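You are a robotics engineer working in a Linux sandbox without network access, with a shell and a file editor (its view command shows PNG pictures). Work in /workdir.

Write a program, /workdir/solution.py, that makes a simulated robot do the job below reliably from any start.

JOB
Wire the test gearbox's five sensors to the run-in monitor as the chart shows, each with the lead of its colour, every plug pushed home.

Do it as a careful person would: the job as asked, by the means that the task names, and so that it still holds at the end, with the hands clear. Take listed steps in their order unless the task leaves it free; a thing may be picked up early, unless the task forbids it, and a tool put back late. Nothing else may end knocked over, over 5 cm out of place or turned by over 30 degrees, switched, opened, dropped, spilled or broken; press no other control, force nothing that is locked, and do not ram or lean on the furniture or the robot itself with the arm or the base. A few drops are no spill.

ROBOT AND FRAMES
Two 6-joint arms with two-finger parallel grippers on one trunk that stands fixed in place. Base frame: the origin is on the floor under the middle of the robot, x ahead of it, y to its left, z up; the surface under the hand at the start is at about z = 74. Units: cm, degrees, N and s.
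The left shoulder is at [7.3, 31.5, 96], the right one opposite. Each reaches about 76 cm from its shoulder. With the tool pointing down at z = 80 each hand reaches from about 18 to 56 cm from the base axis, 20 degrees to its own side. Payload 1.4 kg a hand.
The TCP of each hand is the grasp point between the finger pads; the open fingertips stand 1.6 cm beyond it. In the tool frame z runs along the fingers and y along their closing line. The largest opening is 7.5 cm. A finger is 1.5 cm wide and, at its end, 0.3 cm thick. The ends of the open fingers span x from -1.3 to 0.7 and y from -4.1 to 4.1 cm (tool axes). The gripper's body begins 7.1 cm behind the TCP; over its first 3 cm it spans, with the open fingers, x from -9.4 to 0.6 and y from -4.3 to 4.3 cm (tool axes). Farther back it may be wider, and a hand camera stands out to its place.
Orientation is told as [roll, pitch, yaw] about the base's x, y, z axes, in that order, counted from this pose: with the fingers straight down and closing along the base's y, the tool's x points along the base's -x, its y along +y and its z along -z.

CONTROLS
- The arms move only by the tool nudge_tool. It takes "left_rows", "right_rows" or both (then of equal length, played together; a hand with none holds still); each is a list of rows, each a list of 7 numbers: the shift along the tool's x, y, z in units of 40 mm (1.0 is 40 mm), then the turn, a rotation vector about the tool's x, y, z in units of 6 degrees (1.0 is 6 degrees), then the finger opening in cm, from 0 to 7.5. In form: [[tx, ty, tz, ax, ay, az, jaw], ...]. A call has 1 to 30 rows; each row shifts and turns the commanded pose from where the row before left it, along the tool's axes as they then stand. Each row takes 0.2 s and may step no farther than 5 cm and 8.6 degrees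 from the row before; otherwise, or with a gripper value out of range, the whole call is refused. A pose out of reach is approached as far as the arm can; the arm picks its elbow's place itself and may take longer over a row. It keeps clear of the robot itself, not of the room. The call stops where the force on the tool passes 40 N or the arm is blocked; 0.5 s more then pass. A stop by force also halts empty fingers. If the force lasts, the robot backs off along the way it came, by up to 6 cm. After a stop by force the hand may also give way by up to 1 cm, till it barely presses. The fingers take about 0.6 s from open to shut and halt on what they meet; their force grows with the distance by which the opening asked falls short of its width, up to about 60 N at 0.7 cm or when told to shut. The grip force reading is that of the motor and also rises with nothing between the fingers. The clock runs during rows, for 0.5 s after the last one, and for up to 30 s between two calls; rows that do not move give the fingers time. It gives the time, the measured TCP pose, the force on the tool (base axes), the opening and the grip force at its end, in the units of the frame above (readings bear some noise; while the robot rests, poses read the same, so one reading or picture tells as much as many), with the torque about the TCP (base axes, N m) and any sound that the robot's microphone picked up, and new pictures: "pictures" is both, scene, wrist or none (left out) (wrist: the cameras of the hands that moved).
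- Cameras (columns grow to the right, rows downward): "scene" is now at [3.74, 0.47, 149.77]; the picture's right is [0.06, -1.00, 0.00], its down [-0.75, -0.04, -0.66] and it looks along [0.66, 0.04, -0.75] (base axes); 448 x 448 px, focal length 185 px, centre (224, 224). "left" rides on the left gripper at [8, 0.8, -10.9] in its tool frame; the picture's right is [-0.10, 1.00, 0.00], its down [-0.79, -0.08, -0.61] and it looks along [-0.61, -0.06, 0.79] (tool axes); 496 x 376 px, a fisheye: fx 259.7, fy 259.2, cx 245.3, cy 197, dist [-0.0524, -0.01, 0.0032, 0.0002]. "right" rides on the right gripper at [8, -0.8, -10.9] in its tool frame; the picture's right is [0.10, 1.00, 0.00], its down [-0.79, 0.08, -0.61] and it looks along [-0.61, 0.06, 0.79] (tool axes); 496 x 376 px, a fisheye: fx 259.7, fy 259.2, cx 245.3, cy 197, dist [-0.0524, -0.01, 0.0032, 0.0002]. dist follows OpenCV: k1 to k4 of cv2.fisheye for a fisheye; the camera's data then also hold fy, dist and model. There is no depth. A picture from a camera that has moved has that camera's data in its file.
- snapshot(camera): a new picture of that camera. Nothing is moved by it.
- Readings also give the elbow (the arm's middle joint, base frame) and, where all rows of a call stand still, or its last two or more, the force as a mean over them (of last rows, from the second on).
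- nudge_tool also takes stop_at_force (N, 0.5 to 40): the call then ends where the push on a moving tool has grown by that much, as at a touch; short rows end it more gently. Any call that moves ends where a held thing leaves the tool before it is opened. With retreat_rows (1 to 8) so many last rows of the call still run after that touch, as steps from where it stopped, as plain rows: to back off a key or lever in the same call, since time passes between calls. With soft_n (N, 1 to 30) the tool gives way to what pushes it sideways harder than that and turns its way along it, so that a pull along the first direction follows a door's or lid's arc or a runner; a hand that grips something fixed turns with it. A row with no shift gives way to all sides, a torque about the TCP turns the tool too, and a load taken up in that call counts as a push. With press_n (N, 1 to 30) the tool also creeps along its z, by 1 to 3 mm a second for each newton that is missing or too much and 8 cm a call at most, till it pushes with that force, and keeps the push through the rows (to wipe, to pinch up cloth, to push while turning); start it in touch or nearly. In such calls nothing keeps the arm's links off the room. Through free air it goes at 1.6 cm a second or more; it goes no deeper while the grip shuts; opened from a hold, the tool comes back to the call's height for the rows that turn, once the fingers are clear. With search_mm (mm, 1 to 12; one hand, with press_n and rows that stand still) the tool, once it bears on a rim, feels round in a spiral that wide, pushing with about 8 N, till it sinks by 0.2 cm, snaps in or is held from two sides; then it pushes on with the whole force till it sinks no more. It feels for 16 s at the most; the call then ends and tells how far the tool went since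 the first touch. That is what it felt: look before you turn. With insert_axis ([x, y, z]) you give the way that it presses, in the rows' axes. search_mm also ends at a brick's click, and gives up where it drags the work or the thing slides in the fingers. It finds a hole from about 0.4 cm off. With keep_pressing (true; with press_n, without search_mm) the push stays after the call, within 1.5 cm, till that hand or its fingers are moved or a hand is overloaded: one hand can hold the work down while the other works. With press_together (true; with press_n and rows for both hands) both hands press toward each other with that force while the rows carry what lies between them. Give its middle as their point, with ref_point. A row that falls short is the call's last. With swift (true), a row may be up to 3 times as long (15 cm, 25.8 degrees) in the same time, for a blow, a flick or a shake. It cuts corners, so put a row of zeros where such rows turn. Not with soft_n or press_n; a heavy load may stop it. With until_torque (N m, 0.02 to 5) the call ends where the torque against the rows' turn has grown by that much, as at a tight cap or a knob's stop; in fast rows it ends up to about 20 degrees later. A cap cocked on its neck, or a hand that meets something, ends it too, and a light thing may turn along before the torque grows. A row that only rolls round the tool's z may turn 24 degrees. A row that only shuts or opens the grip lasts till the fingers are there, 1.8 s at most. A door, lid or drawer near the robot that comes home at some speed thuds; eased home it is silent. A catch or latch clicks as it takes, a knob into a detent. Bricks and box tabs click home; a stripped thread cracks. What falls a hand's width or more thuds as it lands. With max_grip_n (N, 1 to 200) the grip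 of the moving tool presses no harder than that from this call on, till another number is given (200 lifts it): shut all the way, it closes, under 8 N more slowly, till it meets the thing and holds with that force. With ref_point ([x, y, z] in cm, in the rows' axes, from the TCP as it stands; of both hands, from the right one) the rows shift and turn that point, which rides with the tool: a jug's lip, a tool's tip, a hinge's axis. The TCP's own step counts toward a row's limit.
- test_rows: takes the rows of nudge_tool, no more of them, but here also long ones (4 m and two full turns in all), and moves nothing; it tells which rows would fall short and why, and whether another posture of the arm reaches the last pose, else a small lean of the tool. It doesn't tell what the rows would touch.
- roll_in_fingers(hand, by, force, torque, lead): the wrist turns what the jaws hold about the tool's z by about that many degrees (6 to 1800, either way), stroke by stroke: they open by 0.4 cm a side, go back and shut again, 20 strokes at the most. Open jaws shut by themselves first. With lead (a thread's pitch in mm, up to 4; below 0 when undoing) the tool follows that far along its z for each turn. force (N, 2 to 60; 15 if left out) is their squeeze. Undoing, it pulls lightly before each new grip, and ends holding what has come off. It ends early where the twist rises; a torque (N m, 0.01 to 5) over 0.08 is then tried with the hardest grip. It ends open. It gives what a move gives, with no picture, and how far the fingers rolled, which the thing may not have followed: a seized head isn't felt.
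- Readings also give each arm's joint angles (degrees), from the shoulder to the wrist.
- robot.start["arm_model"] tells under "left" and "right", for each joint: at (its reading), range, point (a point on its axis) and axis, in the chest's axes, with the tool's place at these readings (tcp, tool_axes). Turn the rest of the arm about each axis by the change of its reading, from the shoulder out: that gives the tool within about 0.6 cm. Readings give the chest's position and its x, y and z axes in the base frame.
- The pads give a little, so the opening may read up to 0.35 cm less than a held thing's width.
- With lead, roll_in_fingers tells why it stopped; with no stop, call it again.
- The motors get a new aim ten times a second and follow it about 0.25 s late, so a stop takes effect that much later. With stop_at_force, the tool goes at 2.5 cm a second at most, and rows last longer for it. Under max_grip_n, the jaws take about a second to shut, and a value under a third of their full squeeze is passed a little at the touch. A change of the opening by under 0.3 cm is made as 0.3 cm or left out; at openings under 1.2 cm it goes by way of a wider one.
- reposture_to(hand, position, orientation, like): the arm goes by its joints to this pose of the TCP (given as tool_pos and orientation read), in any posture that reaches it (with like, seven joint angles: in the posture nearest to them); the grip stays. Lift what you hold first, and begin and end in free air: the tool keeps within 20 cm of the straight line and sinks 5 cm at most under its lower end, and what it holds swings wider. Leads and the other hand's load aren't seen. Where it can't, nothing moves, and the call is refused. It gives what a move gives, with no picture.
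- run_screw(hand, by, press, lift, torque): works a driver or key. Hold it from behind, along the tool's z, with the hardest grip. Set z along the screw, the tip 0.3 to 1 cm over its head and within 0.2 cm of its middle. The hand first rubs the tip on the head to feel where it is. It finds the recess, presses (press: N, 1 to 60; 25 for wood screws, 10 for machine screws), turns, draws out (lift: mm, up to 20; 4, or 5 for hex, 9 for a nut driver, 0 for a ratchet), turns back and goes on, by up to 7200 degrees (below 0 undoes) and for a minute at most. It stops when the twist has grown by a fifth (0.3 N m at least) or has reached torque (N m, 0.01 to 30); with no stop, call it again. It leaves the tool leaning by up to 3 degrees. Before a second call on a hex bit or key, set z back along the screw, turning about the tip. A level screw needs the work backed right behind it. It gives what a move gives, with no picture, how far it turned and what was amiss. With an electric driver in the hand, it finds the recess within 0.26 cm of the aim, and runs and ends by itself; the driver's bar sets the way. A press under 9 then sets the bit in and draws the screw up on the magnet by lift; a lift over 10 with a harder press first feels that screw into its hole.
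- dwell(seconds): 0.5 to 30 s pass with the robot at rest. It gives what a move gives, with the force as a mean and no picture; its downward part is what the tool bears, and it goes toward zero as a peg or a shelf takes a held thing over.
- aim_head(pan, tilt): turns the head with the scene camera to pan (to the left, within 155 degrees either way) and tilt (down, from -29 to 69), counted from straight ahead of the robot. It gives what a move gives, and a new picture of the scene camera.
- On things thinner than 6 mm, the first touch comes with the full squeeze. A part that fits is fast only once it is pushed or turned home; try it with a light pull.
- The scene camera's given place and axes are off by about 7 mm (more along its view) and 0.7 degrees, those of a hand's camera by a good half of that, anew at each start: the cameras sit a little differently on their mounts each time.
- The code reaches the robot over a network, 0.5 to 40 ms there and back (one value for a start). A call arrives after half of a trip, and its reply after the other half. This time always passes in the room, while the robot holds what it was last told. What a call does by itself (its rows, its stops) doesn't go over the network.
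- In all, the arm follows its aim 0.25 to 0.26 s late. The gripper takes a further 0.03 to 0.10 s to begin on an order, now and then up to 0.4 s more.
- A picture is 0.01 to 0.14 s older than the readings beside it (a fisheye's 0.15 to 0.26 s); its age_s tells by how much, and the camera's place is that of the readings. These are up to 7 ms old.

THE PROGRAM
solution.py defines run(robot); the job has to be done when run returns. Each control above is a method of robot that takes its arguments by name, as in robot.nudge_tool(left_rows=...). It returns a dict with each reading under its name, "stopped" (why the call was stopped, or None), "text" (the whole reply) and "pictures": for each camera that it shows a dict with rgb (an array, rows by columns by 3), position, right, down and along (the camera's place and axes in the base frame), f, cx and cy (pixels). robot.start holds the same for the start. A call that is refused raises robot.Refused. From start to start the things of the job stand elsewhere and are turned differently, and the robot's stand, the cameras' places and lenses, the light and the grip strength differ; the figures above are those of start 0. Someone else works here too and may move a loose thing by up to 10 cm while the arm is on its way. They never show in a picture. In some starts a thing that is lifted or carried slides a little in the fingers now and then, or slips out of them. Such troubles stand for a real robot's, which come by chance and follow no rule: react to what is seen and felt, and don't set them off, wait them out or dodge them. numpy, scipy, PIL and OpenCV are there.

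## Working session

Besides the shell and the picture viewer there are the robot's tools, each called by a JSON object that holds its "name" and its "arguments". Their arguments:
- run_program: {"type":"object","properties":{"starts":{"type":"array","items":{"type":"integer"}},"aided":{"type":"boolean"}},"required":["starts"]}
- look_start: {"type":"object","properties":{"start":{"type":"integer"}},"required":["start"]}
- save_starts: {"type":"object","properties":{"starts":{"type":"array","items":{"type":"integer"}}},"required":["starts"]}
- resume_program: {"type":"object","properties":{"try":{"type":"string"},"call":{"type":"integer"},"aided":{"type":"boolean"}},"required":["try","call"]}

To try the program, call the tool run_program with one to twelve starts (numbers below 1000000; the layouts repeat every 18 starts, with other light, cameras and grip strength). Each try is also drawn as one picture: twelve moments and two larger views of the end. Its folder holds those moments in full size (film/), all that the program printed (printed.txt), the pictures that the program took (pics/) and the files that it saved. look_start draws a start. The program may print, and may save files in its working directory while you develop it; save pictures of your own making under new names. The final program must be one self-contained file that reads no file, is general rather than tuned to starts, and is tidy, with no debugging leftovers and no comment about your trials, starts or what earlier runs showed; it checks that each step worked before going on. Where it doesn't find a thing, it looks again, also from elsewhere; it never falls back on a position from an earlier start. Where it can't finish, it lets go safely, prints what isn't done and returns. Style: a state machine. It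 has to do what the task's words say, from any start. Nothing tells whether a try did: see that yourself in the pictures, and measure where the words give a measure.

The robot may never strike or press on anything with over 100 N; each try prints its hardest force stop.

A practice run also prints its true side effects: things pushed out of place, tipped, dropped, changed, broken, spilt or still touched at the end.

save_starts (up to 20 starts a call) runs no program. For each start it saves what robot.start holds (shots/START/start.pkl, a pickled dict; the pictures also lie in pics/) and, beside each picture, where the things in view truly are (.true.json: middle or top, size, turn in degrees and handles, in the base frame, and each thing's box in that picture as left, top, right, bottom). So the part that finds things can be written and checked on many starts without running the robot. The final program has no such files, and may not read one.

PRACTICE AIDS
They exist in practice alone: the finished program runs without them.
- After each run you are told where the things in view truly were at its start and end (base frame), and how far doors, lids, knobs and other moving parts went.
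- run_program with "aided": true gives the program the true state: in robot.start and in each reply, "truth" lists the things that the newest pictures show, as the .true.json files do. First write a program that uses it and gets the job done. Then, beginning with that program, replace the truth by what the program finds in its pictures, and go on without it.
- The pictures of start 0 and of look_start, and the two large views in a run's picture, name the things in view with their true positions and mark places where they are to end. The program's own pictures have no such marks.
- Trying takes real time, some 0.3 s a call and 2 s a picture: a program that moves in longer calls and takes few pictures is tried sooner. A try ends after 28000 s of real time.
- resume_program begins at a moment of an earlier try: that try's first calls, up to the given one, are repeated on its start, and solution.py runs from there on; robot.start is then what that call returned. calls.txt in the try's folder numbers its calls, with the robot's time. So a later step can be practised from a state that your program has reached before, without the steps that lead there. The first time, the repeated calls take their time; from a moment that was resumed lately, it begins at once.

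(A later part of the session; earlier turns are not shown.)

```bash
cd /workdir; cat src/e_bench.py; cat exp/drive.py; cat dev.py | head -120; cat show.py
```

```text
# ---------------------------------------------------------------- what lies where, and where the hand fits

GRIP_TILT = 45.0
YAW_RANGE = 100.0
LEAD_SPAN = 53.0


def outline_points(corners, count=5):
    pairs = np.array(list(itertools.combinations(np.asarray(corners, float), 2)))
    shares = np.linspace(0, 1, count)[:, None, None]
    return (pairs[:, 0] * shares + pairs[:, 1] * (1 - shares)).reshape(-1, 3)


HAND_POINTS = np.vstack([
    outline_points([*box_points([0.5, -2.2, 1.55], [0.6, 2.2, 1.55]), *box_points([-9.4, -4.3, -7.1], [0.6, 4.3, -7.1])]),
    outline_points(box_points([-9.4, -5.0, -10.1], [0.6, 5.0, -7.1])),
    outline_points(box_points([-7.8, -3.5, -22.0], [-0.8, 3.5, -10.1])),
    box_points([6.7, -2.1, -12.2], [9.3, 2.1, -9.6])])


def grip_pose(plug, forward, mismatch=0.0):
    """The tool's pose on a lying plug, with the pin away from the hand (forward) or toward it."""
    droop = np.clip(-np.degrees(np.arcsin(plug[2, 0])), -8.0, 14.0) if forward else 0.0
    place = level_pose(plug[:3, 3], heading_of(plug) + mismatch + (0.0 if forward else 180.0))
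    return nudged(place, [0, 0, 0, 0, droop, 0]) @ tool_pose([-1.0 if forward else -0.2, 0, 1.0], GRIP_TILT)


def between_fingers(tool, plug):
    """A plug's pose in the tool frame once the fingers have squared it."""
    local = inverse(tool) @ plug
    axis = local[:3, 0] * [1, 0, 1] / np.hypot(local[0, 0], local[2, 0])
    return frame(local[:3, 3] * [1, 0, 1], np.c_[axis, [0, 1, 0], np.cross(axis, [0, 1, 0])])


def hover_pose(grip):
    return shifted(grip, np.array([0, 0, 7.0]) + 2.0 * np.r_[grip[:2, 0], 0])


def hang_pose(arm, place, forward, lower=0.0):
    """The tool's pose when the far plug of the lead that it holds dangles over `place`, or `lower` cm below that."""
    height = (70.0 if forward else 63.0) - lower
    tilt = np.interp(height, [25.0, 45.0, 63.0, 71.0], [45.0, 68.0, 100.0, 118.0])
    offset = rot([0, 0, arm.bearing(place)]) @ [1.5 if forward else -6.0, 0, 0]
    return arm.facing([place[0] + offset[0], place[1] + offset[1], BENCH_Z + height], tilt)


HELD_FORWARD = inverse(grip_pose(np.eye(4), True))


class Bench:
    """The loose plugs as last seen, the filled sockets, and a map of the leads on the bench."""

    CELL = 0.5

    def __init__(self, calibration):
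        self.calibration = calibration
        self.loose = {colour: [] for colour in COLOURS}
        self.filled = {}
        width, height = ((BENCH_HIGH - BENCH_LOW) / self.CELL).astype(int)
        self.cells = grid([*BENCH_LOW, 0.4], [self.CELL, 0, 0], [0, self.CELL, 0], width, height)
        self.leads = {colour: np.zeros((height, width), np.float32) for colour in COLOURS}

    @property
    def stand(self):
        return self.calibration.stand()

    def local(self, point):
        return apply(inverse(self.stand), point)

    def empty_sockets(self):
        return [socket for socket in range(10) if socket not in self.filled]

    def seated_pose(self, socket, depth=0.0, roll=0.0):
        """A plug in line with a socket, `depth` cm beyond home."""
        return self.stand @ frame([depth - PLUG_COLLAR, SOCKET_Y[socket], SOCKET_HEIGHT], rot([roll, 0, 0]))

    def solids(self):
        plugs = [box_points([-4.5, SOCKET_Y[socket] - 0.9, 4.1], [0, SOCKET_Y[socket] + 0.9, 5.9])
                 for socket in self.filled]
        return [MONITOR, SENSOR_ROW, GEARBOX, *plugs]

    def clearance(self, tool):
        """The distance between the hand and the nearest solid thing."""
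        points = apply(inverse(self.stand) @ tool, HAND_POINTS)
        return min(np.maximum(box.min(0) - points, points - box.max(0)).max(1).min() for box in [WALL, *self.solids()])

    def note(self, sight, colours):
        """Take in what a view shows of the leads; gives the loose plugs of these colours that it shows."""
        for box in self.solids():
            sight.hide(apply(self.stand, box))
        points = apply(self.stand, self.cells)
        rays = points - sight.view.pose[:3, 3]
        distance = np.linalg.norm(rays, axis=-1)
        near = (distance < 42.0) & (-rays[..., 2] > 0.45 * distance)
        for colour in COLOURS:
            own, shown = sight.from_above(points, colour)
            self.leads[colour] = np.where(near & (shown > 0.8), own, self.leads[colour])
        return {colour: [pose for fit, _, pose in sight.plugs(colour, self.stand) if fit > 0.58][:2]
                for colour in colours}

    def clutter(self, colour, pose, along, across):
        """The area (square cm) of other leads within a soft-edged patch round a pose."""
        others = sum(self.leads[other] for other in COLOURS if other != colour)
        local = apply(inverse(pose) @ self.stand, self.cells[others > 0.05])
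        weight = np.exp(-(local[:, 0] / along) ** 4 - (local[:, 1] / across) ** 2)
        return (weight * others[others > 0.05]).sum() * self.CELL ** 2

    def plan_grip(self, arm, plug, forward, most=24.0, bend=17.0):
        """How far the tool is to be turned against a plug to take it; None if it cannot be taken so."""
        for mismatch in sorted(np.arange(-most, most + 1, 6.0), key=abs):
            grip = grip_pose(plug, forward, mismatch)
            if abs(wrap(heading_of(grip) + 180.0 - arm.bearing(grip[:3, 3]))) > YAW_RANGE:
                continue
            poses = grip, hover_pose(grip)
            if min(map(self.clearance, poses)) > 0.3 and arm.reaches(*poses, bend=bend):
                return mismatch
        return None

    def plan_roll(self, arm, socket):
        """How far a plug is to be rolled for the arm to push it into a socket; None if it is out of reach."""
        for roll in -arm.side * np.array([0.0, 10.0, 20.0, 30.0]):
            if arm.reaches(*[self.seated_pose(socket, depth, roll) @ inverse(HELD_FORWARD) for depth in (1.5, -7.0)],
                           margin=4.0, bend=19.0):
                return roll
        return None

    def spots(self, colour):
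        """Places for a loose plug whose lead runs along the stand's front, each with a cost for what is in the way."""
        others = [plug[:3, 3] + along * plug[:3, 0] for other in COLOURS if other != colour
                  for plug in self.loose[other] for along in (0.0, 2.5)] + [np.zeros(3)]
        for x, y, way in itertools.product((-12.5, -10.0, -7.0, -3.0, 1.0, 5.0), np.arange(-48.0, 57.0, 2.0), (1.0, -1.0)):
            beside = y > 44.0 + max(x, 0.0) if way > 0 else y < -34.0 - max(x, 0.0)
            if x > -10.0 and not beside:
                continue
            spot = self.stand @ level_pose([x, y, PLUG_HALF[2]], np.degrees(np.arctan2(22.0 * way, x + 13.0)))
            cost = 0.15 * self.clutter(colour, spot @ frame([-1.0, 0, 0]), 7.0, 4.5)
            cost += 0.8 * np.exp(-np.sum((apply(inverse(spot), others) / [6.5, 4.5, 9.0]) ** 2, axis=1)).sum()
            cost += 0.3 * (x < -11.0) + max(0.0, spot[1, 3] - 53.0, -45.0 - spot[1, 3]) / 3.0
            cost += sum(3.0 * np.exp(-((way * (y - SOCKET_Y[socket]) + 5.0) / 13.0) ** 4) for socket in self.filled)
            yield cost, spot, way

    def slack(self, spot, way, y):
        """The lead that is left over between a spot and a place before the stand; below zero where there is none."""
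        x, spot_y = self.local(spot[:3, 3])[:2]
        span = way * (spot_y - y)
        return LEAD_SPAN - span - 0.4 * max(0.0, x + 6.0) if span > 10.0 else -1.0

    @staticmethod
    def swing_cost(taker, plug, slack):
        """The more slack its lead has, the more a plug may swing out of the range in which it can be taken."""
        spare = YAW_RANGE + 8.0 - abs(wrap(heading_of(plug) - taker.bearing(plug[:3, 3])))
        return 2.0 * ((14.0 + 2.0 * slack) / max(spare, 1.0)) ** 2

    def plan_laying(self, colour, carrier, errands):
        """Where to lay a dangling plug.

        Each errand names an arm that could take it from there, and the socket that the carrier goes on
        to, or None.  Gives the cost, the plug's pose and the socket; None if there is no such place.
        """
        options = []
        for (cost, spot, way), (taker, socket) in itertools.product(self.spots(colour), errands):
            if socket is not None:
                slack = self.slack(spot, way, SOCKET_Y[socket])
            else:
                end = self.local([0, carrier.side * (-16.0 if way == carrier.side else 46.0), 0])[1]
                slack = max(0.0, self.slack(spot, way, end)) if way * (self.local(spot[:3, 3])[1] - end) > 10.0 else -1.0
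            if slack >= 0.0:
                options.append((cost + self.swing_cost(taker, spot, slack), spot, socket, taker))
        for cost, spot, socket, taker in sorted(options, key=lambda option: option[0])[:200]:
            if (carrier.reaches(hang_pose(carrier, apply(spot, [4.0, 0, 0]), socket is not None))
                    and all(self.plan_grip(taker, shifted(spot, offset), True, 6.0, 50.0) is not None
                            for offset in ([2.0, 0, 0], 5.0 * spot[:3, 0]))):
                return cost, spot, socket
        return None

    def plan_placing(self, colour, carrier, forward, takers, socket):
        """Where to set down by hand the free plug of a lead that is seated in `socket`; None if there is no place."""
        options = []
        for cost, spot, way in self.spots(colour):
            slack = self.slack(spot, way, SOCKET_Y[socket])
            for turn, taker in itertools.product(np.arange(-45.0, 46.0, 7.5) if slack >= 0.0 else [], takers):
                plug = spot @ frame(axes=rot([0, 0, turn]))
                if abs(wrap(heading_of(plug) + 180.0 * (not forward) - carrier.bearing(plug[:3, 3]))) < YAW_RANGE:
                    swing = self.swing_cost(taker, spot, slack) + self.swing_cost(taker, plug, slack)
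                    options.append((cost + (turn / 45.0) ** 2 + swing / 2.0, plug, taker))
        for _, plug, taker in sorted(options, key=lambda option: option[0])[:300]:
            if (self.plan_grip(carrier, plug, forward, 0.0) is not None
                    and self.plan_grip(taker, plug, True, 12.0, 40.0) is not None):
                return plug
        return None
from core import *
import core
from dev import *
def fmt(o):
    if isinstance(o,np.ndarray) and o.shape==(4,4): return f'<{o[0,3]:.1f},{o[1,3]:.1f},{o[2,3]:.2f},{heading_of(o):.0f}>'
    if isinstance(o,dict): return '{'+' '.join(f'{k}:{fmt(v)}' for k,v in o.items() if not(isinstance(v,list) and not v))+'}'
    if isinstance(o,(list,tuple)): return '['+','.join(fmt(v) for v in o)+']'
    if isinstance(o,(float,np.floating)): return f'{o:.2f}'
    return str(o)
FILM=os.path.exists('/workdir/FILM')
LOG=[None,None,None]
def log(self,*w):
    r=self.robot; s=f'{r.n} '+' '.join(fmt(x) for x in w)
    if FILM and w[0] in('laid','set down'): r.snapshot(camera='scene')
    if r.truth and self.colour and w[0] in ('laid','set down','seat','held','low'):
        s+='  T '+' '.join(f"{t['centre']}/{t['yaw']-90:.0f}/{t.get('tilt')}" for t in plugs(r,self.colour))
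    print(s,file=LOG[0],flush=True)
Job.log=log
look=Arm.look
def spy(self):
    v=look(self); j=LOG[2]
    try: stand=j.bench.stand
    except Exception: stand=None
    pickle.dump(dict(n=self.robot.n,hand=self.hand,pose=v.pose,tool=self.tool(),stand=stand,state=j.state,colour=j.colour,filled=dict(j.bench.filled),held=getattr(j,'held',None),socket=j.socket,caller=sys._getframe(1).f_code.co_name),LOG[1]); LOG[1].flush()
    return v
Arm.look=spy
def drive(robot,ck=None,until=None,limit=1500,setup=None):
    import builtins,traceback
    cv2.setNumThreads(1)
    LOG[0]=open('dev.txt','w'); LOG[1]=open('views.pkl','wb')
    def both(*a,**k):
        builtins.print(r.n,*[str(x)[:110] for x in a],**k); builtins.print(r.n,'!!',*a,file=LOG[0],flush=True)
    core.print=both
    if ck: r=Tap(robot,int(os.path.basename(ck)[:4])); job=load('/workdir/runs/'+ck,r)
    else: r=Tap(robot); job=Job(r)
    LOG[2]=job
    if setup: setup(job)
    t0=time.time()
    while job.state and not (until and until(job)) and r.n<limit and not os.path.exists('/workdir/STOP'):
        for a in job.arms: a.reply={k:v for k,v in a.reply.items() if k not in('pictures','truth')}
        save(r,job,job.state)
        try: job.step()
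        except Exception:
            both(traceback.format_exc()[-100:]); builtins.print(traceback.format_exc(),file=LOG[0],flush=True); break
    both('END',job.state,len(job.bench.filled),job.efforts,r.n,'calls',int(time.time()-t0),'s',int(time.process_time()),'cpu')
"""Development harness: logs calls, saves checkpoints."""
import pickle, copyreg, io, os, cv2, numpy as np, time, sys
np.set_printoptions(precision=2,suppress=True,linewidth=200)
def pack(r):
    if not isinstance(r,dict) or not r.get('pictures'): return r
    r=dict(r); r['pictures']={k:dict(p,rgb=cv2.imencode('.png',p['rgb'])[1].tobytes()) for k,p in r['pictures'].items()}
    return r
def unpack(r):
    if not isinstance(r,dict) or not r.get('pictures'): return r
    r=dict(r); r['pictures']={k:dict(p,rgb=cv2.imdecode(np.frombuffer(p['rgb'],np.uint8),1)) for k,p in r['pictures'].items()}
    return r
class Tap:
    def __init__(self,robot,n=0):
        self._r=robot; self.n=n; self.start=robot.start; self.Refused=robot.Refused; self.truth=robot.start.get('truth')
        self._f=open('log.pkl','wb'); pickle.dump((n,'start',{},pack(robot.start)),self._f)
    def __getattr__(self,name):
        if name.startswith('_'): raise AttributeError(name)
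        f=getattr(self._r,name)
        def call(**kw):
            self.n+=1
            try: r=f(**kw)
            except self.Refused as e:
                pickle.dump((self.n,name,kw,str(e)),self._f); self._f.flush(); raise
            if r.get('truth'): self.truth=r['truth']
            pickle.dump((self.n,name,kw,pack(r)),self._f); self._f.flush()
            return r
        return call
class Refused(Exception): pass
class Replay:
    """Feeds logged replies."""
    Refused=Refused
    def __init__(self,folder,n=0):
        self.log={e[0]:e for e in read_log(folder)}; self.n=n; self.start=unpack(self.log[min(self.log)][3]); self.truth=None
    def __getattr__(self,name):
        if name.startswith('_'): raise AttributeError(name)
        def call(**kw):
            self.n+=1
            if self.n not in self.log: raise EOFError
            n,nm,k,r=self.log[self.n]
            if nm!=name: raise EOFError(f'call {n}: logged {nm}, asked {name}')
            if isinstance(r,str): raise Refused(r)
            if r.get('truth'): self.truth=r['truth']
            return unpack(r)
        return call
def read_log(folder):
    out=[]
    with open(os.path.join(folder,'log.pkl'),'rb') as f:
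        while True:
            try: out.append(pickle.load(f))
            except Exception: return out
class _P(pickle.Pickler):
    def persistent_id(self,o): return 'robot' if isinstance(o,(Tap,Replay)) else None
def save(tap,state,name=''):
    os.makedirs('ck',exist_ok=True)
    with open(f'ck/{tap.n:04d}{"_"+name if name else ""}.pkl','wb') as f: _P(f).dump(state)
def load(path,tap):
    class U(pickle.Unpickler):
        def persistent_load(self,p): return tap
    return U(open(path,'rb')).load()
def plugs(tap,colour):
    out=[]
    for t in tap.truth or []:
        if t['name']==colour+' plug': out.append(t)
    return out
def show(tag,a,goal=None):
    t=a.tool(); s=f'{a.robot.n} {tag} pos {t[:3,3]} w {a.width} F {a.force}'
    from core import rotvec
    if goal is not None: s+=f' err {t[:3,3]-goal[:3,3]} {rotvec(t[:3,:3]@goal[:3,:3].T)}'
    print(s)
def tr(tap,colour): print('   ',[(t['centre'],t['yaw']-90,t.get('tilt')) for t in plugs(tap,colour)])
def notes(a): return [l for l in a.reply['text'].split('\n') if not l.startswith(('left','right','time','chest','head','stops so'))]
import sys,pickle
from core import *
def crop(v,pose,poses=(),half=40,sc=4,gamma=.6,txt=''):
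    c=v.project(pose[:3,3]); c=np.round(c)
    im=cv2.getRectSubPix(v.rgb,(2*half+1,2*half+1),tuple(map(float,c))); im=(255*(im/255.)**gamma).astype(np.uint8)
    im=cv2.resize(im,None,fx=sc,fy=sc,interpolation=cv2.INTER_CUBIC)
    for p,col in poses:
        for part in (BODY,PIN):
            px=(v.project(apply(p,part))-c+half+.5)*sc-.5
            cv2.polylines(im,[cv2.convexHull(np.round(px*16).astype(np.int32))],True,col,1,cv2.LINE_AA,4)
    im=np.ascontiguousarray(im[::-1,::-1,::-1]); cv2.putText(im,txt,(3,14),0,.5,(0,255,255)); return im
def sheet(ims,cols,name='v/m.png'):
    ims=list(ims)
    while len(ims)%cols: ims.append(0*ims[0])
    cv2.imwrite(name,np.vstack([np.hstack(ims[i:i+cols]) for i in range(0,len(ims),cols)]))
```

```bash
cd /workdir; wc runs/024_start*/dev.txt; cut -c1-210 runs/024_start0/dev.txt | head -150
```

```text
  369  2796 18911 runs/024_start0/dev.txt
  372  3060 21090 runs/024_start1/dev.txt
  349  2580 17869 runs/024_start2/dev.txt
  333  2709 20363 runs/024_start3/dev.txt
 1423 11145 78233 total
20 calibrated left 5 22.00 [48.47 -3.32 -0.64]
23 survey 34.00 {red:[<50.0,46.3,74.75,174>,<50.4,51.1,74.75,174>] green:[<36.2,35.0,74.75,160>,<37.7,39.5,74.75,160>] white:[<38.8,54.8,74.75,177>,<39.0,59.5,74.75,177>]}
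26 survey 52.00 {red:[<50.0,46.7,74.75,175>] green:[<37.6,39.8,74.75,160>,<35.8,35.4,74.75,161>] white:[<38.6,55.2,74.75,176>]}
48 calibrated right 5 12.00 [47.93 -3.6  -1.4 ]
51 survey -24.00 {yellow:[<38.7,-28.7,74.75,-171>,<39.2,-33.4,74.75,-171>] blue:[<34.8,-46.9,74.75,162>,<36.4,-42.5,74.75,162>]}
54 survey -42.00 {yellow:[<39.0,-34.0,74.75,-173>,<38.2,-29.3,74.75,-173>] blue:[<36.1,-43.0,74.75,161>,<34.6,-47.6,74.75,161>]}
55 lead yellow [[-99.24,yellow],[1.04,red],[0.82,blue],[0.74,green],[0.26,white]]
58 survey -25.60 {yellow:[<39.3,-33.6,74.75,-171>,<38.6,-28.9,74.75,-171>]}
61 survey -20.90 {yellow:[<38.6,-28.8,74.75,-171>,<39.3,-33.5,74.75,-171>]}
64 hover <38.9,-29.0,74.75,-173> 0.67 0.00 False right
64 above <38.4,-29.0,74.81,-171> -0.70 0.89
67 low <38.5,-28.9,74.62,-171> -0.43 0.75  T [37.6, -28.8, 74.7]/-171/90 [38.4, -33.5, 74.7]/-171/90
70 gripping [ 0.05 -0.05  0.15] [-1.6 -0.3  0.7]
71 gripped 1.40 False False
71 spot <37.5,-21.3,74.75,-84> None 0.66
73 hung
74 over spot
75 laid  T [29.7, -5.9, 107.7]/-133/80 [37.5, -24.4, 74.7]/68/90
77 set down  T [36.8, 16.5, 74.7]/-261/90 [37.1, -23.3, 74.7]/65/90
80 survey -23.00 {yellow:[<37.2,-22.1,74.75,-116>]}
85 hover <36.7,-23.8,74.75,-116> 0.73 0.00 True left
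88 hover <36.6,-25.4,74.75,-119> 0.68 6.00 True left
91 hover <36.9,-24.3,74.75,-119> 0.72 12.00 True left
91 above <37.3,-23.0,75.54,-117> -2.39 0.81
94 low <37.3,-22.9,75.39,-117> -1.88 0.84  T [36.8, 16.5, 74.7]/-261/90 [37.1, -23.3, 74.7]/65/90
96 gripping [0.05 0.05 0.07] [ 1.7 -0.6  1.4]
97 gripped 1.40 True True
97 spot <37.8,-9.3,74.75,-84> 0 0.76
99 hung
100 over spot
101 laid  T [34.3, -8.1, 74.8]/77/90 [38.6, 9.4, 116.5]/-211/107
104 held [0,2,3] 1.40 0.75 [-0.2  -0.03  0.15] 0.59 <41.4,27.3,77.27,-1>  T [40.5, -5.8, 74.8]/13/90 [40.5, 27.7, 77.3]/-180/87
105 before [-0.13 -0.02 -0.05]
106 entered 1.49 [2.19 0.18 0.25] [-11.4   0.5   1.1]
108 held [1,2,3,4] 1.40 0.85 [-0.45  0.04  0.08] 1.45 <46.5,27.4,79.11,-1>  T [40.5, -5.8, 74.8]/11/90 [46.2, 27.8, 79.1]/-180/88
108 check 0.85 [0.07 0.06] [ 0.17  1.31 -0.05]
109 pushed -0.45 [-3.6  0.4  3.9]
113 seat 0 [2,1,3] 0.02 0.85  T [40.5, -5.8, 74.8]/12/90 [48.0, 27.8, 79.0]/-180/90
113 released 0.02
116 survey -11.01 {}
119 survey -12.00 {}
122 survey 4.00 {yellow:[<39.0,-6.3,74.75,-14>]}
125 hover <39.6,-6.4,74.75,-13> 0.65 0.00 True left
125 above <39.1,-6.2,74.89,-17> -0.98 0.97
128 low <39.1,-6.1,75.00,-17> -1.27 0.83  T [40.5, -5.8, 74.8]/12/90 [48.0, 27.8, 79.0]/-180/90
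131 gripping [-0.07 -0.04  0.09] [-0.2 -0.4  0.3]
132 gripped 1.40 True True
135 held [6,5,7,4,9,3,2] 1.40 0.87 [-0.17 -0.03  0.08] -0.79 <40.1,-13.6,76.92,-2>  T [40.5, -13.2, 76.8]/55/90 [48.0, 27.8, 79.0]/-180/90
138 before [-0.1   0.05  0.06]
139 entered 0.52 [ 1.22 -0.09  0.9 ] [-15.2   7.9   3.5]
142 before [-0.01  0.02 -0.04]
143 entered 0.50 [ 1.22  0.78 -0.21] [-14.8   6.5   0.7]
147 before [-0.11  0.02  0.06]
148 entered 0.51 [ 1.22  0.7  -0.06] [-13.9   7.4   1.1]
155 before [0.   0.   0.01]
156 entered 0.53 [ 1.24  0.54 -0.22] [-14.1   6.5   0.3]
158 before [-0.05 -0.02  0.04]
159 entered 0.50 [1.2  0.06 0.81] [-14.2   6.1   2.3]
163 before [0.28 0.04 0.02]
164 entered 0.57 [ 1.29  1.   -0.59] [-12.1   6.5   0.5]
172 before [ 0.35 -0.07 -0.04]
173 entered 0.57 [1.29 0.54 0.25] [-14.3   6.1   2.6]
177 held [4,3,5,2,7,9] 1.40 0.90 [-0.02  0.    0.  ] -0.18 <39.9,-13.2,75.77,-2>  T [40.3, -12.7, 75.7]/-167/90 [48.0, 27.8, 79.0]/-180/90
181 before [-0.09  0.01 -0.02]
182 entered 0.46 [ 1.15 -0.14  0.89] [-13.9   2.3   3.4]
190 before [-0.04  0.19 -0.11]
191 entered 0.45 [1.17 0.84 0.  ] [-14.4   6.9   1.1]
198 before [-0.23  0.03  0.01]
199 entered 0.46 [ 1.18  0.86 -0.58] [-12.8   6.6  -0.5]
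207 before [-0.25 -0.06  0.02]
208 entered 1.91 [2.61 0.28 0.39] [-7.9  5.3 -0.9]
210 held [4,5,6,8,9] 1.40 0.85 [-0.35  0.03  0.09] 2.40 <46.0,-14.0,79.11,-1>  T [46.7, -13.4, 79.0]/-54/89 [48.0, 27.8, 79.0]/-180/90
210 check 1.31 [0.01 0.04] [-0.29  2.53 -0.1 ]
211 pushed -0.57 [-2.5 -1.4  2.5]
215 seat 7 [6,5,8,4,9] -0.13 1.00  T [48.0, -13.4, 79.0]/-237/91 [48.0, 27.8, 79.0]/-180/90
215 released -0.13
215 lead white [[1.04,red],[0.45,blue],[0.73,green],[0.43,white]]
218 survey 52.00 {white:[<38.5,54.6,74.75,176>]}
221 hover <38.4,55.0,74.75,176> 0.74 0.00 False left
221 above <38.1,55.1,74.75,176> -0.38 0.78
224 low <38.0,55.0,74.72,176> -1.93 0.85  T [36.5, 59.9, 74.7]/-182/90 [36.3, 55.1, 74.7]/-182/90
226 gripping [-0.14  0.04  0.06] [-0.2 -0.2 -1. ]
227 gripped 1.40 False False
227 spot <39.3,52.6,74.75,81> None 0.17
229 hung
230 over spot
231 laid  T [36.9, 53.8, 74.7]/20/90 [28.8, 31.5, 108.9]/-175/76
233 set down  T [40.5, 52.5, 74.7]/-59/90 [36.8, -0.9, 74.7]/-246/90
236 survey 51.00 {white:[<41.2,50.5,74.75,100>]}
239 hover <40.9,50.8,74.75,100> 0.80 0.00 True left
239 above <41.0,50.7,74.82,100> 4.19 1.00
242 low <41.0,50.6,74.83,100> 3.18 0.96  T [40.5, 52.5, 74.7]/-59/90 [36.8, -0.9, 74.7]/-246/90
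244 gripping [-0.1  -0.04 -0.03] [0.2 0.1 0.6]
245 gripped 1.37 True True
245 spot <39.3,52.6,74.75,81> 4 0.43
247 hung
249 over spot
250 laid  T [40.2, 32.4, 117.1]/-85/114 [40.1, 48.9, 74.9]/-154/90
253 held [3,2,4,1,5,6] 1.37 0.73 [ 0.14 -0.03 -0.15] -0.25 <41.2,5.8,77.20,-1>  T [41.2, 6.3, 77.2]/-72/93 [40.2, 48.6, 74.7]/-243/89
254 before [-0.08  0.01  0.05]
255 entered 1.16 [1.87 0.26 0.04] [-10.2   3.2   0.4]
257 held [2,1,3,5,6] 1.37 0.70 [ 0.06 -0.01 -0.08] -3.10 <46.1,5.4,78.91,-2>  T [46.1, 6.0, 78.9]/-79/92 [40.2, 48.5, 74.7]/65/90
257 check 0.96 [-0.01  0.  ] [ 0.2  -2.52 -0.48]
258 pushed -0.25 [-0.7 -2.   2. ]
262 seat 4 [3,2,1,5,6] -0.01 0.87  T [48.0, 6.0, 79.0]/17/90 [40.3, 48.6, 74.7]/-246/87
262 released -0.01
265 survey 50.99 {white:[<39.1,47.5,74.75,24>]}
268 hover <39.2,47.9,74.75,23> 0.79 0.00 True left
268 above <39.1,47.8,74.78,23> 5.12 1.00
271 low <39.1,47.9,74.60,23> 4.43 0.96  T [48.0, 6.0, 79.0]/17/90 [40.3, 48.6, 74.7]/-246/87
273 gripping [-0.09 -0.07  0.09] [ 0.5 -0.2  2.2]
274 gripped 1.40 True True
278 held [5,9] 1.40 0.66 [ 0.11 -0.05 -0.04] -1.95 <40.1,-24.5,77.17,-1>  T [48.0, 6.0, 79.0]/8/90 [40.5, -24.1, 77.1]/-177/91
281 before [-0.27  0.02 -0.  ]
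282 entered 0.67 [ 1.36 -0.23  1.17] [-14.5   8.1   2. ]
290 before [ 0.    0.03 -0.07]
291 entered 0.68 [ 1.4   0.85 -0.11] [-14.5   9.1   0.7]
299 before [-0.02  0.1  -0.18]
300 entered 0.70 [ 1.42  0.97 -0.03] [-13.8   8.6   0.8]
306 before [-0.09  0.01 -0.02]
307 entered 0.71 [ 1.44  1.05 -0.49] [-14.1   9.4  -0.4]
310 before [-0.16  0.03  0.01]
311 entered 0.67 [1.37 0.06 1.04] [-13.8   6.1   2.9]
319 before [-0.11  0.1  -0.08]
320 entered 0.72 [ 1.45  1.37 -1.  ] [-13.4   8.7  -0.2]
328 before [ 0.11  0.19 -0.2 ]
329 entered 2.31 [3.01 0.18 1.04] [-8.2  2.7 -1.5]
331 held [5,6,8] 1.40 0.75 [-0.22  0.03  0.17] -9.64 <46.1,-24.2,79.40,2>  T [48.0, 6.0, 79.0]/-12/90 [46.7, -23.8, 79.0]/-178/91
331 check 1.70 [0.3  0.62] [-20.8  -10.33   1.91]
335 held [6,8] 1.40 0.74 [ 0.12 -0.01 -0.16] 5.72 <45.9,-24.3,79.28,5>  T [48.0, 6.0, 79.0]/-12/90 [46.7, -23.8, 78.9]/-174/92
335 !! white, aim: the plug sits askew in the fingers
336 placing <39.2,52.6,74.75,73>
339 set down  T [48.0, 6.0, 79.0]/-13/90 [40.0, 53.2, 74.9]/89/81
342 survey 51.00 {}
345 survey 52.00 {}
348 survey 36.00 {}
351 survey 56.00 {}
354 survey 46.00 {}
357 survey 20.00 {}
360 survey 4.00 {}
363 survey -12.00 {}
367 survey -28.00 {}
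370 survey -44.00 {}
373 survey -36.00 {}
376 survey -46.00 {}
380 seat 4 [1,2,3,5,6] -0.03 0.88  T [48.0, 6.0, 79.0]/-15/90 [35.1, 9.8, 75.0]/-5/90
384 unplugged -4.83
384 spot <39.2,52.6,74.75,81> 4 0.43
386 hung
387 over spot
```

```bash
cd /workdir; cut -c1-190 runs/024_start0/dev.txt | sed -n 150,400p
```

```text
387 over spot
388 laid  T [39.6, 32.2, 117.0]/-89/107 [37.5, 47.1, 74.7]/-218/86
391 held [3,2,4,1,5,6] 1.40 0.69 [-0.22 -0.02 -0.06] 3.61 <40.7,5.7,77.13,-1>  T [40.7, 6.1, 77.1]/-268/86 [36.7, 45.4, 74.7]/-248/90
398 before [-0.42 -0.03 -0.01]
399 entered 1.73 [2.43 0.25 0.28] [-6.5  0.5 -1.8]
401 held [2,1,3,5,6] 1.40 0.66 [-0.07  0.    0.02] 0.77 <46.6,5.4,79.08,-1>  T [46.7, 6.0, 79.0]/-221/89 [36.7, 45.4, 74.7]/40/90
401 check 1.46 [-0.    0.07] [-0.21  0.23  0.02]
402 pushed -0.35 [-1.3 -1.8  1.4]
406 seat 4 [3,2,1,5,6] 0.01 0.89  T [48.0, 6.0, 79.0]/89/90 [36.7, 45.4, 74.7]/33/90
406 released 0.01
409 survey 50.99 {white:[<35.6,44.1,74.75,35>]}
412 hover <35.5,44.3,74.75,34> 0.82 0.00 True left
412 above <35.6,44.4,74.63,34> 3.02 1.00
415 low <35.5,44.4,74.51,33> 2.48 0.92  T [48.0, 6.0, 79.0]/89/90 [36.7, 45.4, 74.7]/33/90
418 gripping [-0.14  0.01  0.03] [-0.2  0.  -0.1]
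419 gripped 1.40 True True
423 held [9,6] 1.40 0.77 [ 0.21 -0.03  0.  ] -2.82 <40.3,-24.7,77.37,-1>  T [48.0, 6.0, 79.0]/81/90 [40.7, -24.2, 77.3]/-174/92
430 before [-0.39  0.08 -0.07]
431 entered 0.67 [ 1.37 -0.13  1.07] [-14.4   6.8   3.1]
439 before [-0.37  0.23 -0.44]
440 entered 0.66 [ 1.38  0.89 -0.34] [-12.3   7.7   1.9]
446 before [ 0.09  0.06 -0.04]
447 entered 0.69 [1.41 0.75 0.02] [-14.6   9.9   2.1]
455 before [ 0.14 -0.17  0.18]
456 entered 0.70 [ 1.42  0.95 -0.46] [-13.4   9.1   1.2]
461 before [-0.18  0.   -0.01]
462 entered 0.67 [ 1.36 -0.21  1.22] [-14.4   8.8   1.7]
469 before [ 0.25 -0.03 -0.06]
470 entered 0.67 [ 1.39  0.9  -0.44] [-14.    7.4   0.5]
476 before [ 0.19 -0.03  0.01]
477 entered 0.70 [ 1.4  -0.1   1.28] [-12.8   5.2   2.9]
481 held [6,5,9] 1.40 0.81 [ 0.26 -0.03 -0.08] -0.25 <40.0,-24.4,75.08,-1>  T [48.0, 6.0, 79.0]/-54/90 [40.3, -23.9, 75.0]/-178/91
488 before [-0.48  0.1  -0.05]
489 entered 0.79 [ 1.51  1.04 -0.33] [-10.7   3.6   0.9]
491 held [6,5] 1.40 0.76 [ 0.18 -0.02 -0.09] -1.83 <45.4,-23.5,78.71,-1>  T [48.0, 6.0, 79.0]/-54/90 [45.0, -23.0, 78.7]/-189/88
491 check 0.95 [ 0.89 -0.27] [-17.46  -0.71   0.47]
495 held [6,5] 1.40 0.80 [0.01 0.   0.02] 0.48 <40.7,-24.2,75.53,0>  T [48.0, 6.0, 79.0]/-53/90 [40.7, -23.6, 75.4]/-177/91
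502 before [ 0.12 -0.02 -0.07]
503 entered 1.09 [1.8  0.45 0.91] [-13.5   7.2   2.5]
505 held [6,5,8] 1.40 0.76 [-0.04  0.01  0.01] -1.25 <45.2,-24.1,79.84,-1>  T [48.0, 6.0, 79.0]/-52/90 [45.0, -23.6, 79.8]/-188/88
505 check 0.72 [0.24 0.9 ] [-18.75  -1.46   0.14]
506 !! white, aim: the pin does not find its hole
507 placing <39.1,52.6,74.75,74>
510 set down  T [48.0, 6.0, 79.0]/-51/90 [39.7, 53.9, 75.0]/79/86
513 survey 51.00 {}
516 survey 52.00 {}
519 survey 36.00 {}
522 survey 56.00 {}
525 survey 46.00 {}
528 survey 20.00 {}
531 survey 4.00 {}
534 survey -12.00 {}
538 survey -28.00 {}
541 survey -44.00 {}
544 survey -36.00 {}
547 survey -46.00 {}
551 seat 4 [3,2,1,5,6] -0.01 0.82  T [48.0, 6.0, 79.0]/-48/90 [13.1, 14.3, 35.0]/-232/14
557 unplugged -5.59
557 spot <39.1,52.6,74.75,81> 4 0.42
559 !! white, lay_out: stopped in row 11 (left hand): the arm was blocked; the commanded pose is now the measured one
561 placing None
563 set down  T [21.2, 3.1, 5.6]/-111/84 [29.5, 0.9, 0.8]/-129/88
566 survey 14.09 {}
569 survey 11.06 {}
572 survey 4.00 {}
575 survey 20.00 {}
578 survey -12.00 {}
581 survey 36.00 {}
585 survey -28.00 {}
589 survey 52.00 {}
593 survey -44.00 {}
597 survey 46.00 {}
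601 survey -36.00 {}
605 survey 56.00 {}
609 survey -46.00 {}
609 lead green [[1.15,red],[0.45,blue],[0.29,green]]
613 survey 38.15 {green:[<37.2,39.4,74.75,160>,<35.6,35.0,74.75,160>]}
616 hover <35.7,34.9,74.75,160> 0.72 0.00 False left
616 above <35.6,35.0,74.41,160> -1.23 0.76
619 low <35.4,34.9,74.40,159> -2.18 0.68  T [35.5, 40.1, 74.7]/-199/90 [33.9, 35.6, 74.7]/-199/90
621 gripping [ 0.05 -0.06 -0.03] [0.2 0.8 1.6]
622 gripped 1.40 False False
622 spot <39.1,52.6,74.75,81> None 0.17
624 hung
625 over spot
626 laid  T [36.2, 53.9, 74.7]/79/90 [27.8, 31.5, 108.9]/-175/78
628 set down  T [36.0, 53.5, 74.7]/82/90 [35.5, -1.5, 75.7]/-176/98
631 survey 51.00 {green:[<36.0,51.7,74.75,79>]}
634 hover <35.7,51.6,74.75,80> 0.88 0.00 True left
634 above <35.8,52.0,74.52,80> 3.07 1.00
637 low <35.8,52.0,74.66,80> 3.42 0.86  T [36.0, 53.5, 74.7]/82/90 [35.5, -1.5, 75.7]/-176/98
638 gripping [-0.1  -0.15  0.04] [-0.1 -0.3  1.7]
639 gripped 1.37 True True
639 spot <39.0,48.6,74.75,81> 5 0.27
641 hung
642 over spot
643 laid  T [40.0, 27.8, 117.2]/-4/121 [37.4, 34.2, 74.7]/-148/90
646 held [2,1,3,4,5,8,9] 1.37 0.60 [ 0.18 -0.03 -0.18] -9.95 <41.0,-3.4,77.29,-2>  T [41.1, -3.0, 77.3]/-1/101 [37.4, 34.1, 75.0]/3/90
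653 before [-0.37  0.   -0.01]
654 entered 0.29 [ 0.99 -0.03  0.41] [-14.5   4.    2.3]
662 before [ 0.01 -0.1   0.11]
663 entered 1.48 [ 2.18  0.18 -0.16] [-9.6  3.4 -1.6]
665 held [2,3,4,6,8,9] 1.37 0.48 [-0.15 -0.    0.04] 0.82 <46.0,-3.5,79.00,-2>  T [46.2, -3.0, 79.0]/0/90 [37.3, 34.1, 75.0]/5/90
665 check 1.06 [-0.   -0.04] [-0.31  1.16 -0.32]
666 !! green, push: stopped in row 11 (left hand): the force on the tool passed its limit at 40 N (the readings are from after the stop); the commanded pose is now the measured one
666 pushed -1.02 [-2.9  2.3  2.6]
671 seat 5 [2,3,4,6,8] -0.64 0.98  T [47.4, -3.0, 79.0]/0/90 [37.3, 34.0, 75.0]/6/90
671 released -0.64
675 seat 5 [2,3,4,6,8,9] -0.61 0.93  T [47.4, -3.0, 79.0]/0/90 [37.3, 34.0, 75.0]/6/90
681 !! green, push_again: the fingers did not get the plug
687 survey 47.01 {green:[<35.6,33.9,74.75,4>]}
690 hover <36.0,33.7,74.75,5> 0.70 0.00 True left
690 above <34.7,33.7,75.32,8> 3.68 0.54
693 low <34.7,33.6,75.20,8> 3.74 0.45  T [47.4, -3.0, 79.0]/1/90 [37.3, 34.0, 75.0]/6/90
696 gripping [0.19 0.07 0.05] [-0.9  0.7  1.5]
697 gripped 1.37 True True
700 held [1,2,3,6] 1.37 0.56 [ 0.39  0.09 -0.25] -0.08 <41.4,11.2,76.98,-2>  T [47.4, -3.0, 79.0]/1/90 [42.2, 11.6, 76.9]/-70/93
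707 before [-0.25  0.03 -0.32]
708 entered -0.65 [ 0.05  0.17 -1.  ] [-17.4   1.6   5.2]
716 before [-0.36  0.21 -0.54]
717 entered 0.30 [ 1.    0.24 -0.25] [-15.5   2.    4.6]
725 before [-0.37 -0.03 -0.  ]
726 entered 0.94 [ 1.64  0.41 -0.84] [-5.  -0.2 -4. ]
728 held [2,1,3,4,6] 1.37 0.61 [ 0.02 -0.05 -0.16] 1.87 <46.1,11.2,77.76,-2>  T [47.4, -3.0, 79.0]/0/90 [46.8, 11.7, 77.6]/80/87
728 check 0.86 [ 0.13 -1.38] [ 0.36  3.71 -0.78]
732 held [1,2,3,6] 1.37 0.53 [0.23 0.01 0.  ] 0.53 <41.3,11.5,76.52,-2>  T [47.4, -3.0, 79.0]/0/90 [41.8, 11.9, 76.4]/78/87
739 before [-0.15  0.07 -0.46]
740 entered -0.50 [ 0.2   0.28 -0.94] [-18.2   2.5   4.2]
743 before [-0.06 -0.03  0.05]
744 entered -0.45 [ 0.25  0.12 -0.72] [-19.    1.9   6.6]
752 before [-0.09  0.14 -0.36]
753 entered -0.50 [ 0.2   0.39 -0.87] [-17.9   1.3   5.8]
757 before [-0.26  0.05 -0.07]
758 entered 3.10 [ 3.77 -0.28  2.36] [-8.9  2.2  1.2]
760 held [4,3,2,6,1] 1.37 0.91 [ 0.26 -0.06  0.24] -11.94 <48.4,10.3,81.81,0>  T [47.4, -3.0, 79.0]/0/90 [48.8, 11.0, 81.8]/-95/110
760 check 3.33 [-0.7   2.72] [ -1.83 -16.65   1.19]
764 held [2,1,3,4,6] 1.37 0.88 [ 0.34  0.   -0.14] -2.27 <42.2,11.3,77.43,-2>  T [47.4, -3.0, 79.0]/0/90 [42.2, 11.9, 77.5]/-88/102
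771 before [-0.33 -0.03  0.01]
772 entered 1.69 [2.39 0.12 0.07] [-5.6  1.3 -2.6]
774 held [1,2,4,6] 1.37 0.71 [ 0.04 -0.03 -0.06] -1.70 <46.7,10.9,78.98,-1>  T [47.4, -3.0, 79.0]/0/90 [46.6, 11.6, 79.0]/-115/91
774 check 1.57 [-0.13  0.03] [-0.2  -2.04 -0.21]
775 !! green, push: stopped in row 12 (left hand): the force on the tool passed its limit at 40 N (the readings are from after the stop); the commanded pose is now the measured one
775 pushed -0.25 [ 0.2 -1.7  3.3]
780 seat 3 [4,2,1] 0.01 0.83  T [47.4, -3.0, 79.0]/0/90 [48.0, 11.6, 79.0]/-1/90
780 released 0.01
780 lead red [[0.32,red],[0.45,blue]]
783 survey 45.37 {red:[<50.0,50.7,74.75,173>,<49.4,46.0,74.75,174>]}
786 hover <49.5,46.5,74.75,174> 0.71 0.00 False left
786 above <49.5,46.5,74.46,175> -0.30 0.78
789 low <49.3,46.4,74.54,175> 0.02 0.77  T [47.8, 51.6, 74.7]/-184/90 [47.4, 46.8, 74.7]/-184/90
791 gripping [-0.19 -0.05  0.04] [-1.  -0.7  1.2]
792 gripped 1.40 False False
792 spot <53.9,46.3,74.75,50> None 0.12
794 hung
795 over spot
796 laid  T [59.6, 48.2, 74.7]/-18/90 [32.6, 30.6, 109.0]/-178/77
798 set down  T [57.3, 45.2, 74.7]/-49/90 [36.0, -8.5, 75.2]/-110/70
801 survey 45.00 {}
804 survey -9.34 {red:[<37.7,-7.4,74.75,-159>]}
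807 hover <38.9,-6.7,74.75,-158> 0.63 0.00 False left
807 above <38.6,-7.0,74.99,-156> -1.76 0.52
810 low <39.3,-7.2,74.63,-156> 1.32 0.34  T [57.3, 45.2, 74.7]/-60/90 [36.1, -8.6, 74.7]/-57/81
813 gripping [ 0.44 -0.55  0.36] [ 0.7 -0.8  2.8]
815 !! red, take_plug: the fingers shut to 0.36 cm, so not on the plug alone
820 survey -9.05 {red:[<37.7,-9.6,74.75,-145>]}
824 hover <37.9,-8.9,74.75,-145> 0.76 0.00 False right
824 above <37.3,-9.4,74.95,-144> 2.61 0.88
827 low <37.1,-9.5,74.94,-144> 4.53 0.76  T [57.1, 45.2, 74.7]/-72/90 [36.1, -10.4, 74.7]/-53/82
830 gripping [ 0.09 -0.06  0.17] [-0.4  0.5 -0.3]
831 gripped 1.40 False False
831 spot <48.1,-39.6,74.75,-59> None 0.19
833 hung
834 over spot
835 laid  T [52.6, -35.6, 74.7]/-79/90 [30.4, -23.4, 108.0]/-74/68
837 set down  T [53.4, -34.5, 74.7]/-50/90 [34.0, 16.4, 74.8]/-195/80
840 survey -31.00 {}
844 survey 22.75 {red:[<35.2,15.4,74.75,166>]}
847 hover <35.8,15.2,74.75,167> 0.77 0.00 False left
847 above <35.0,15.4,74.96,166> 1.03 0.79
850 low <35.0,15.5,74.92,166> 3.16 0.67  T [53.4, -34.5, 74.7]/-50/90 [33.5, 16.1, 74.8]/-193/80
851 gripping [-0.01 -0.04 -0.1 ] [-2.3 -0.3  1.9]
852 gripped 1.40 False False
852 spot <54.0,52.3,74.75,50> None 0.06
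854 hung
855 over spot
856 laid  T [49.4, 18.8, 75.8]/-166/79 [32.9, 35.1, 108.8]/-168/70
858 set down  T [48.8, 18.5, 75.6]/-199/84 [36.0, -1.2, 76.7]/11/110
861 survey 51.00 {}
864 survey 6.66 {red:[<45.3,17.3,74.75,-55>]}
867 hover <45.3,17.5,74.75,-26> 0.67 6.00 True left
870 hover <45.4,17.5,74.75,-33> 0.74 0.00 True left
870 above <46.0,17.1,74.30,-37> 5.04 0.99
873 low <45.8,17.3,74.57,-36> 6.76 0.77  T [46.6, 17.2, 74.8]/-213/80 [28.6, 3.9, 74.9]/-13/89
874 gripping [-0.03  0.02  0.11] [-2.1  1.4  1.3]
875 gripped 1.40 True True
875 spot <38.8,42.6,74.75,81> 6 0.37
877 hung
878 over spot
879 laid  T [39.0, 21.0, 116.3]/-194/106 [28.6, 22.0, 74.7]/-144/90
882 held [4,6,1,8,9] 1.37 0.81 [-0.4  -0.01 -0.04] 1.71 <40.3,-8.6,77.15,-1>  T [40.3, -8.2, 77.1]/-180/86 [30.1, 18.7, 74.7]/-171/88
887 before [-0.09 -0.03  0.02]
888 entered 1.57 [2.28 0.3  0.29] [-11.3   3.8  -0.8]
890 held [4,8,9] 1.37 0.86 [-0.52  0.02  0.1 ] 1.59 <45.5,-8.7,79.14,-1>  T [46.1, -8.2, 79.1]/-180/88 [21.1, -15.0, 34.2]/32/62
890 check 0.76 [0.02 0.07] [-0.01  1.72 -0.27]
891 pushed -0.57 [-2.  -1.9  2.6]
895 seat 6 [8,9,4] -0.10 0.99  T [48.0, -8.2, 79.0]/-180/90 [27.4, -6.4, 35.0]/85/58
895 released -0.10
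898 survey 40.99 {}
901 survey 52.00 {}
904 survey 36.00 {}
907 survey 46.00 {}
910 survey 20.00 {}
913 survey 56.00 {}
916 survey 4.00 {}
919 survey -12.00 {}
923 survey -28.00 {}
926 survey -44.00 {}
929 survey -36.00 {}
932 survey -46.00 {}
932 !! END unplug 5 {'yellow': 1, 'red': 5, 'blue': 0, 'green': 2, 'white': 16, None: 0} 932 calls 2654 s 78 cpu
```

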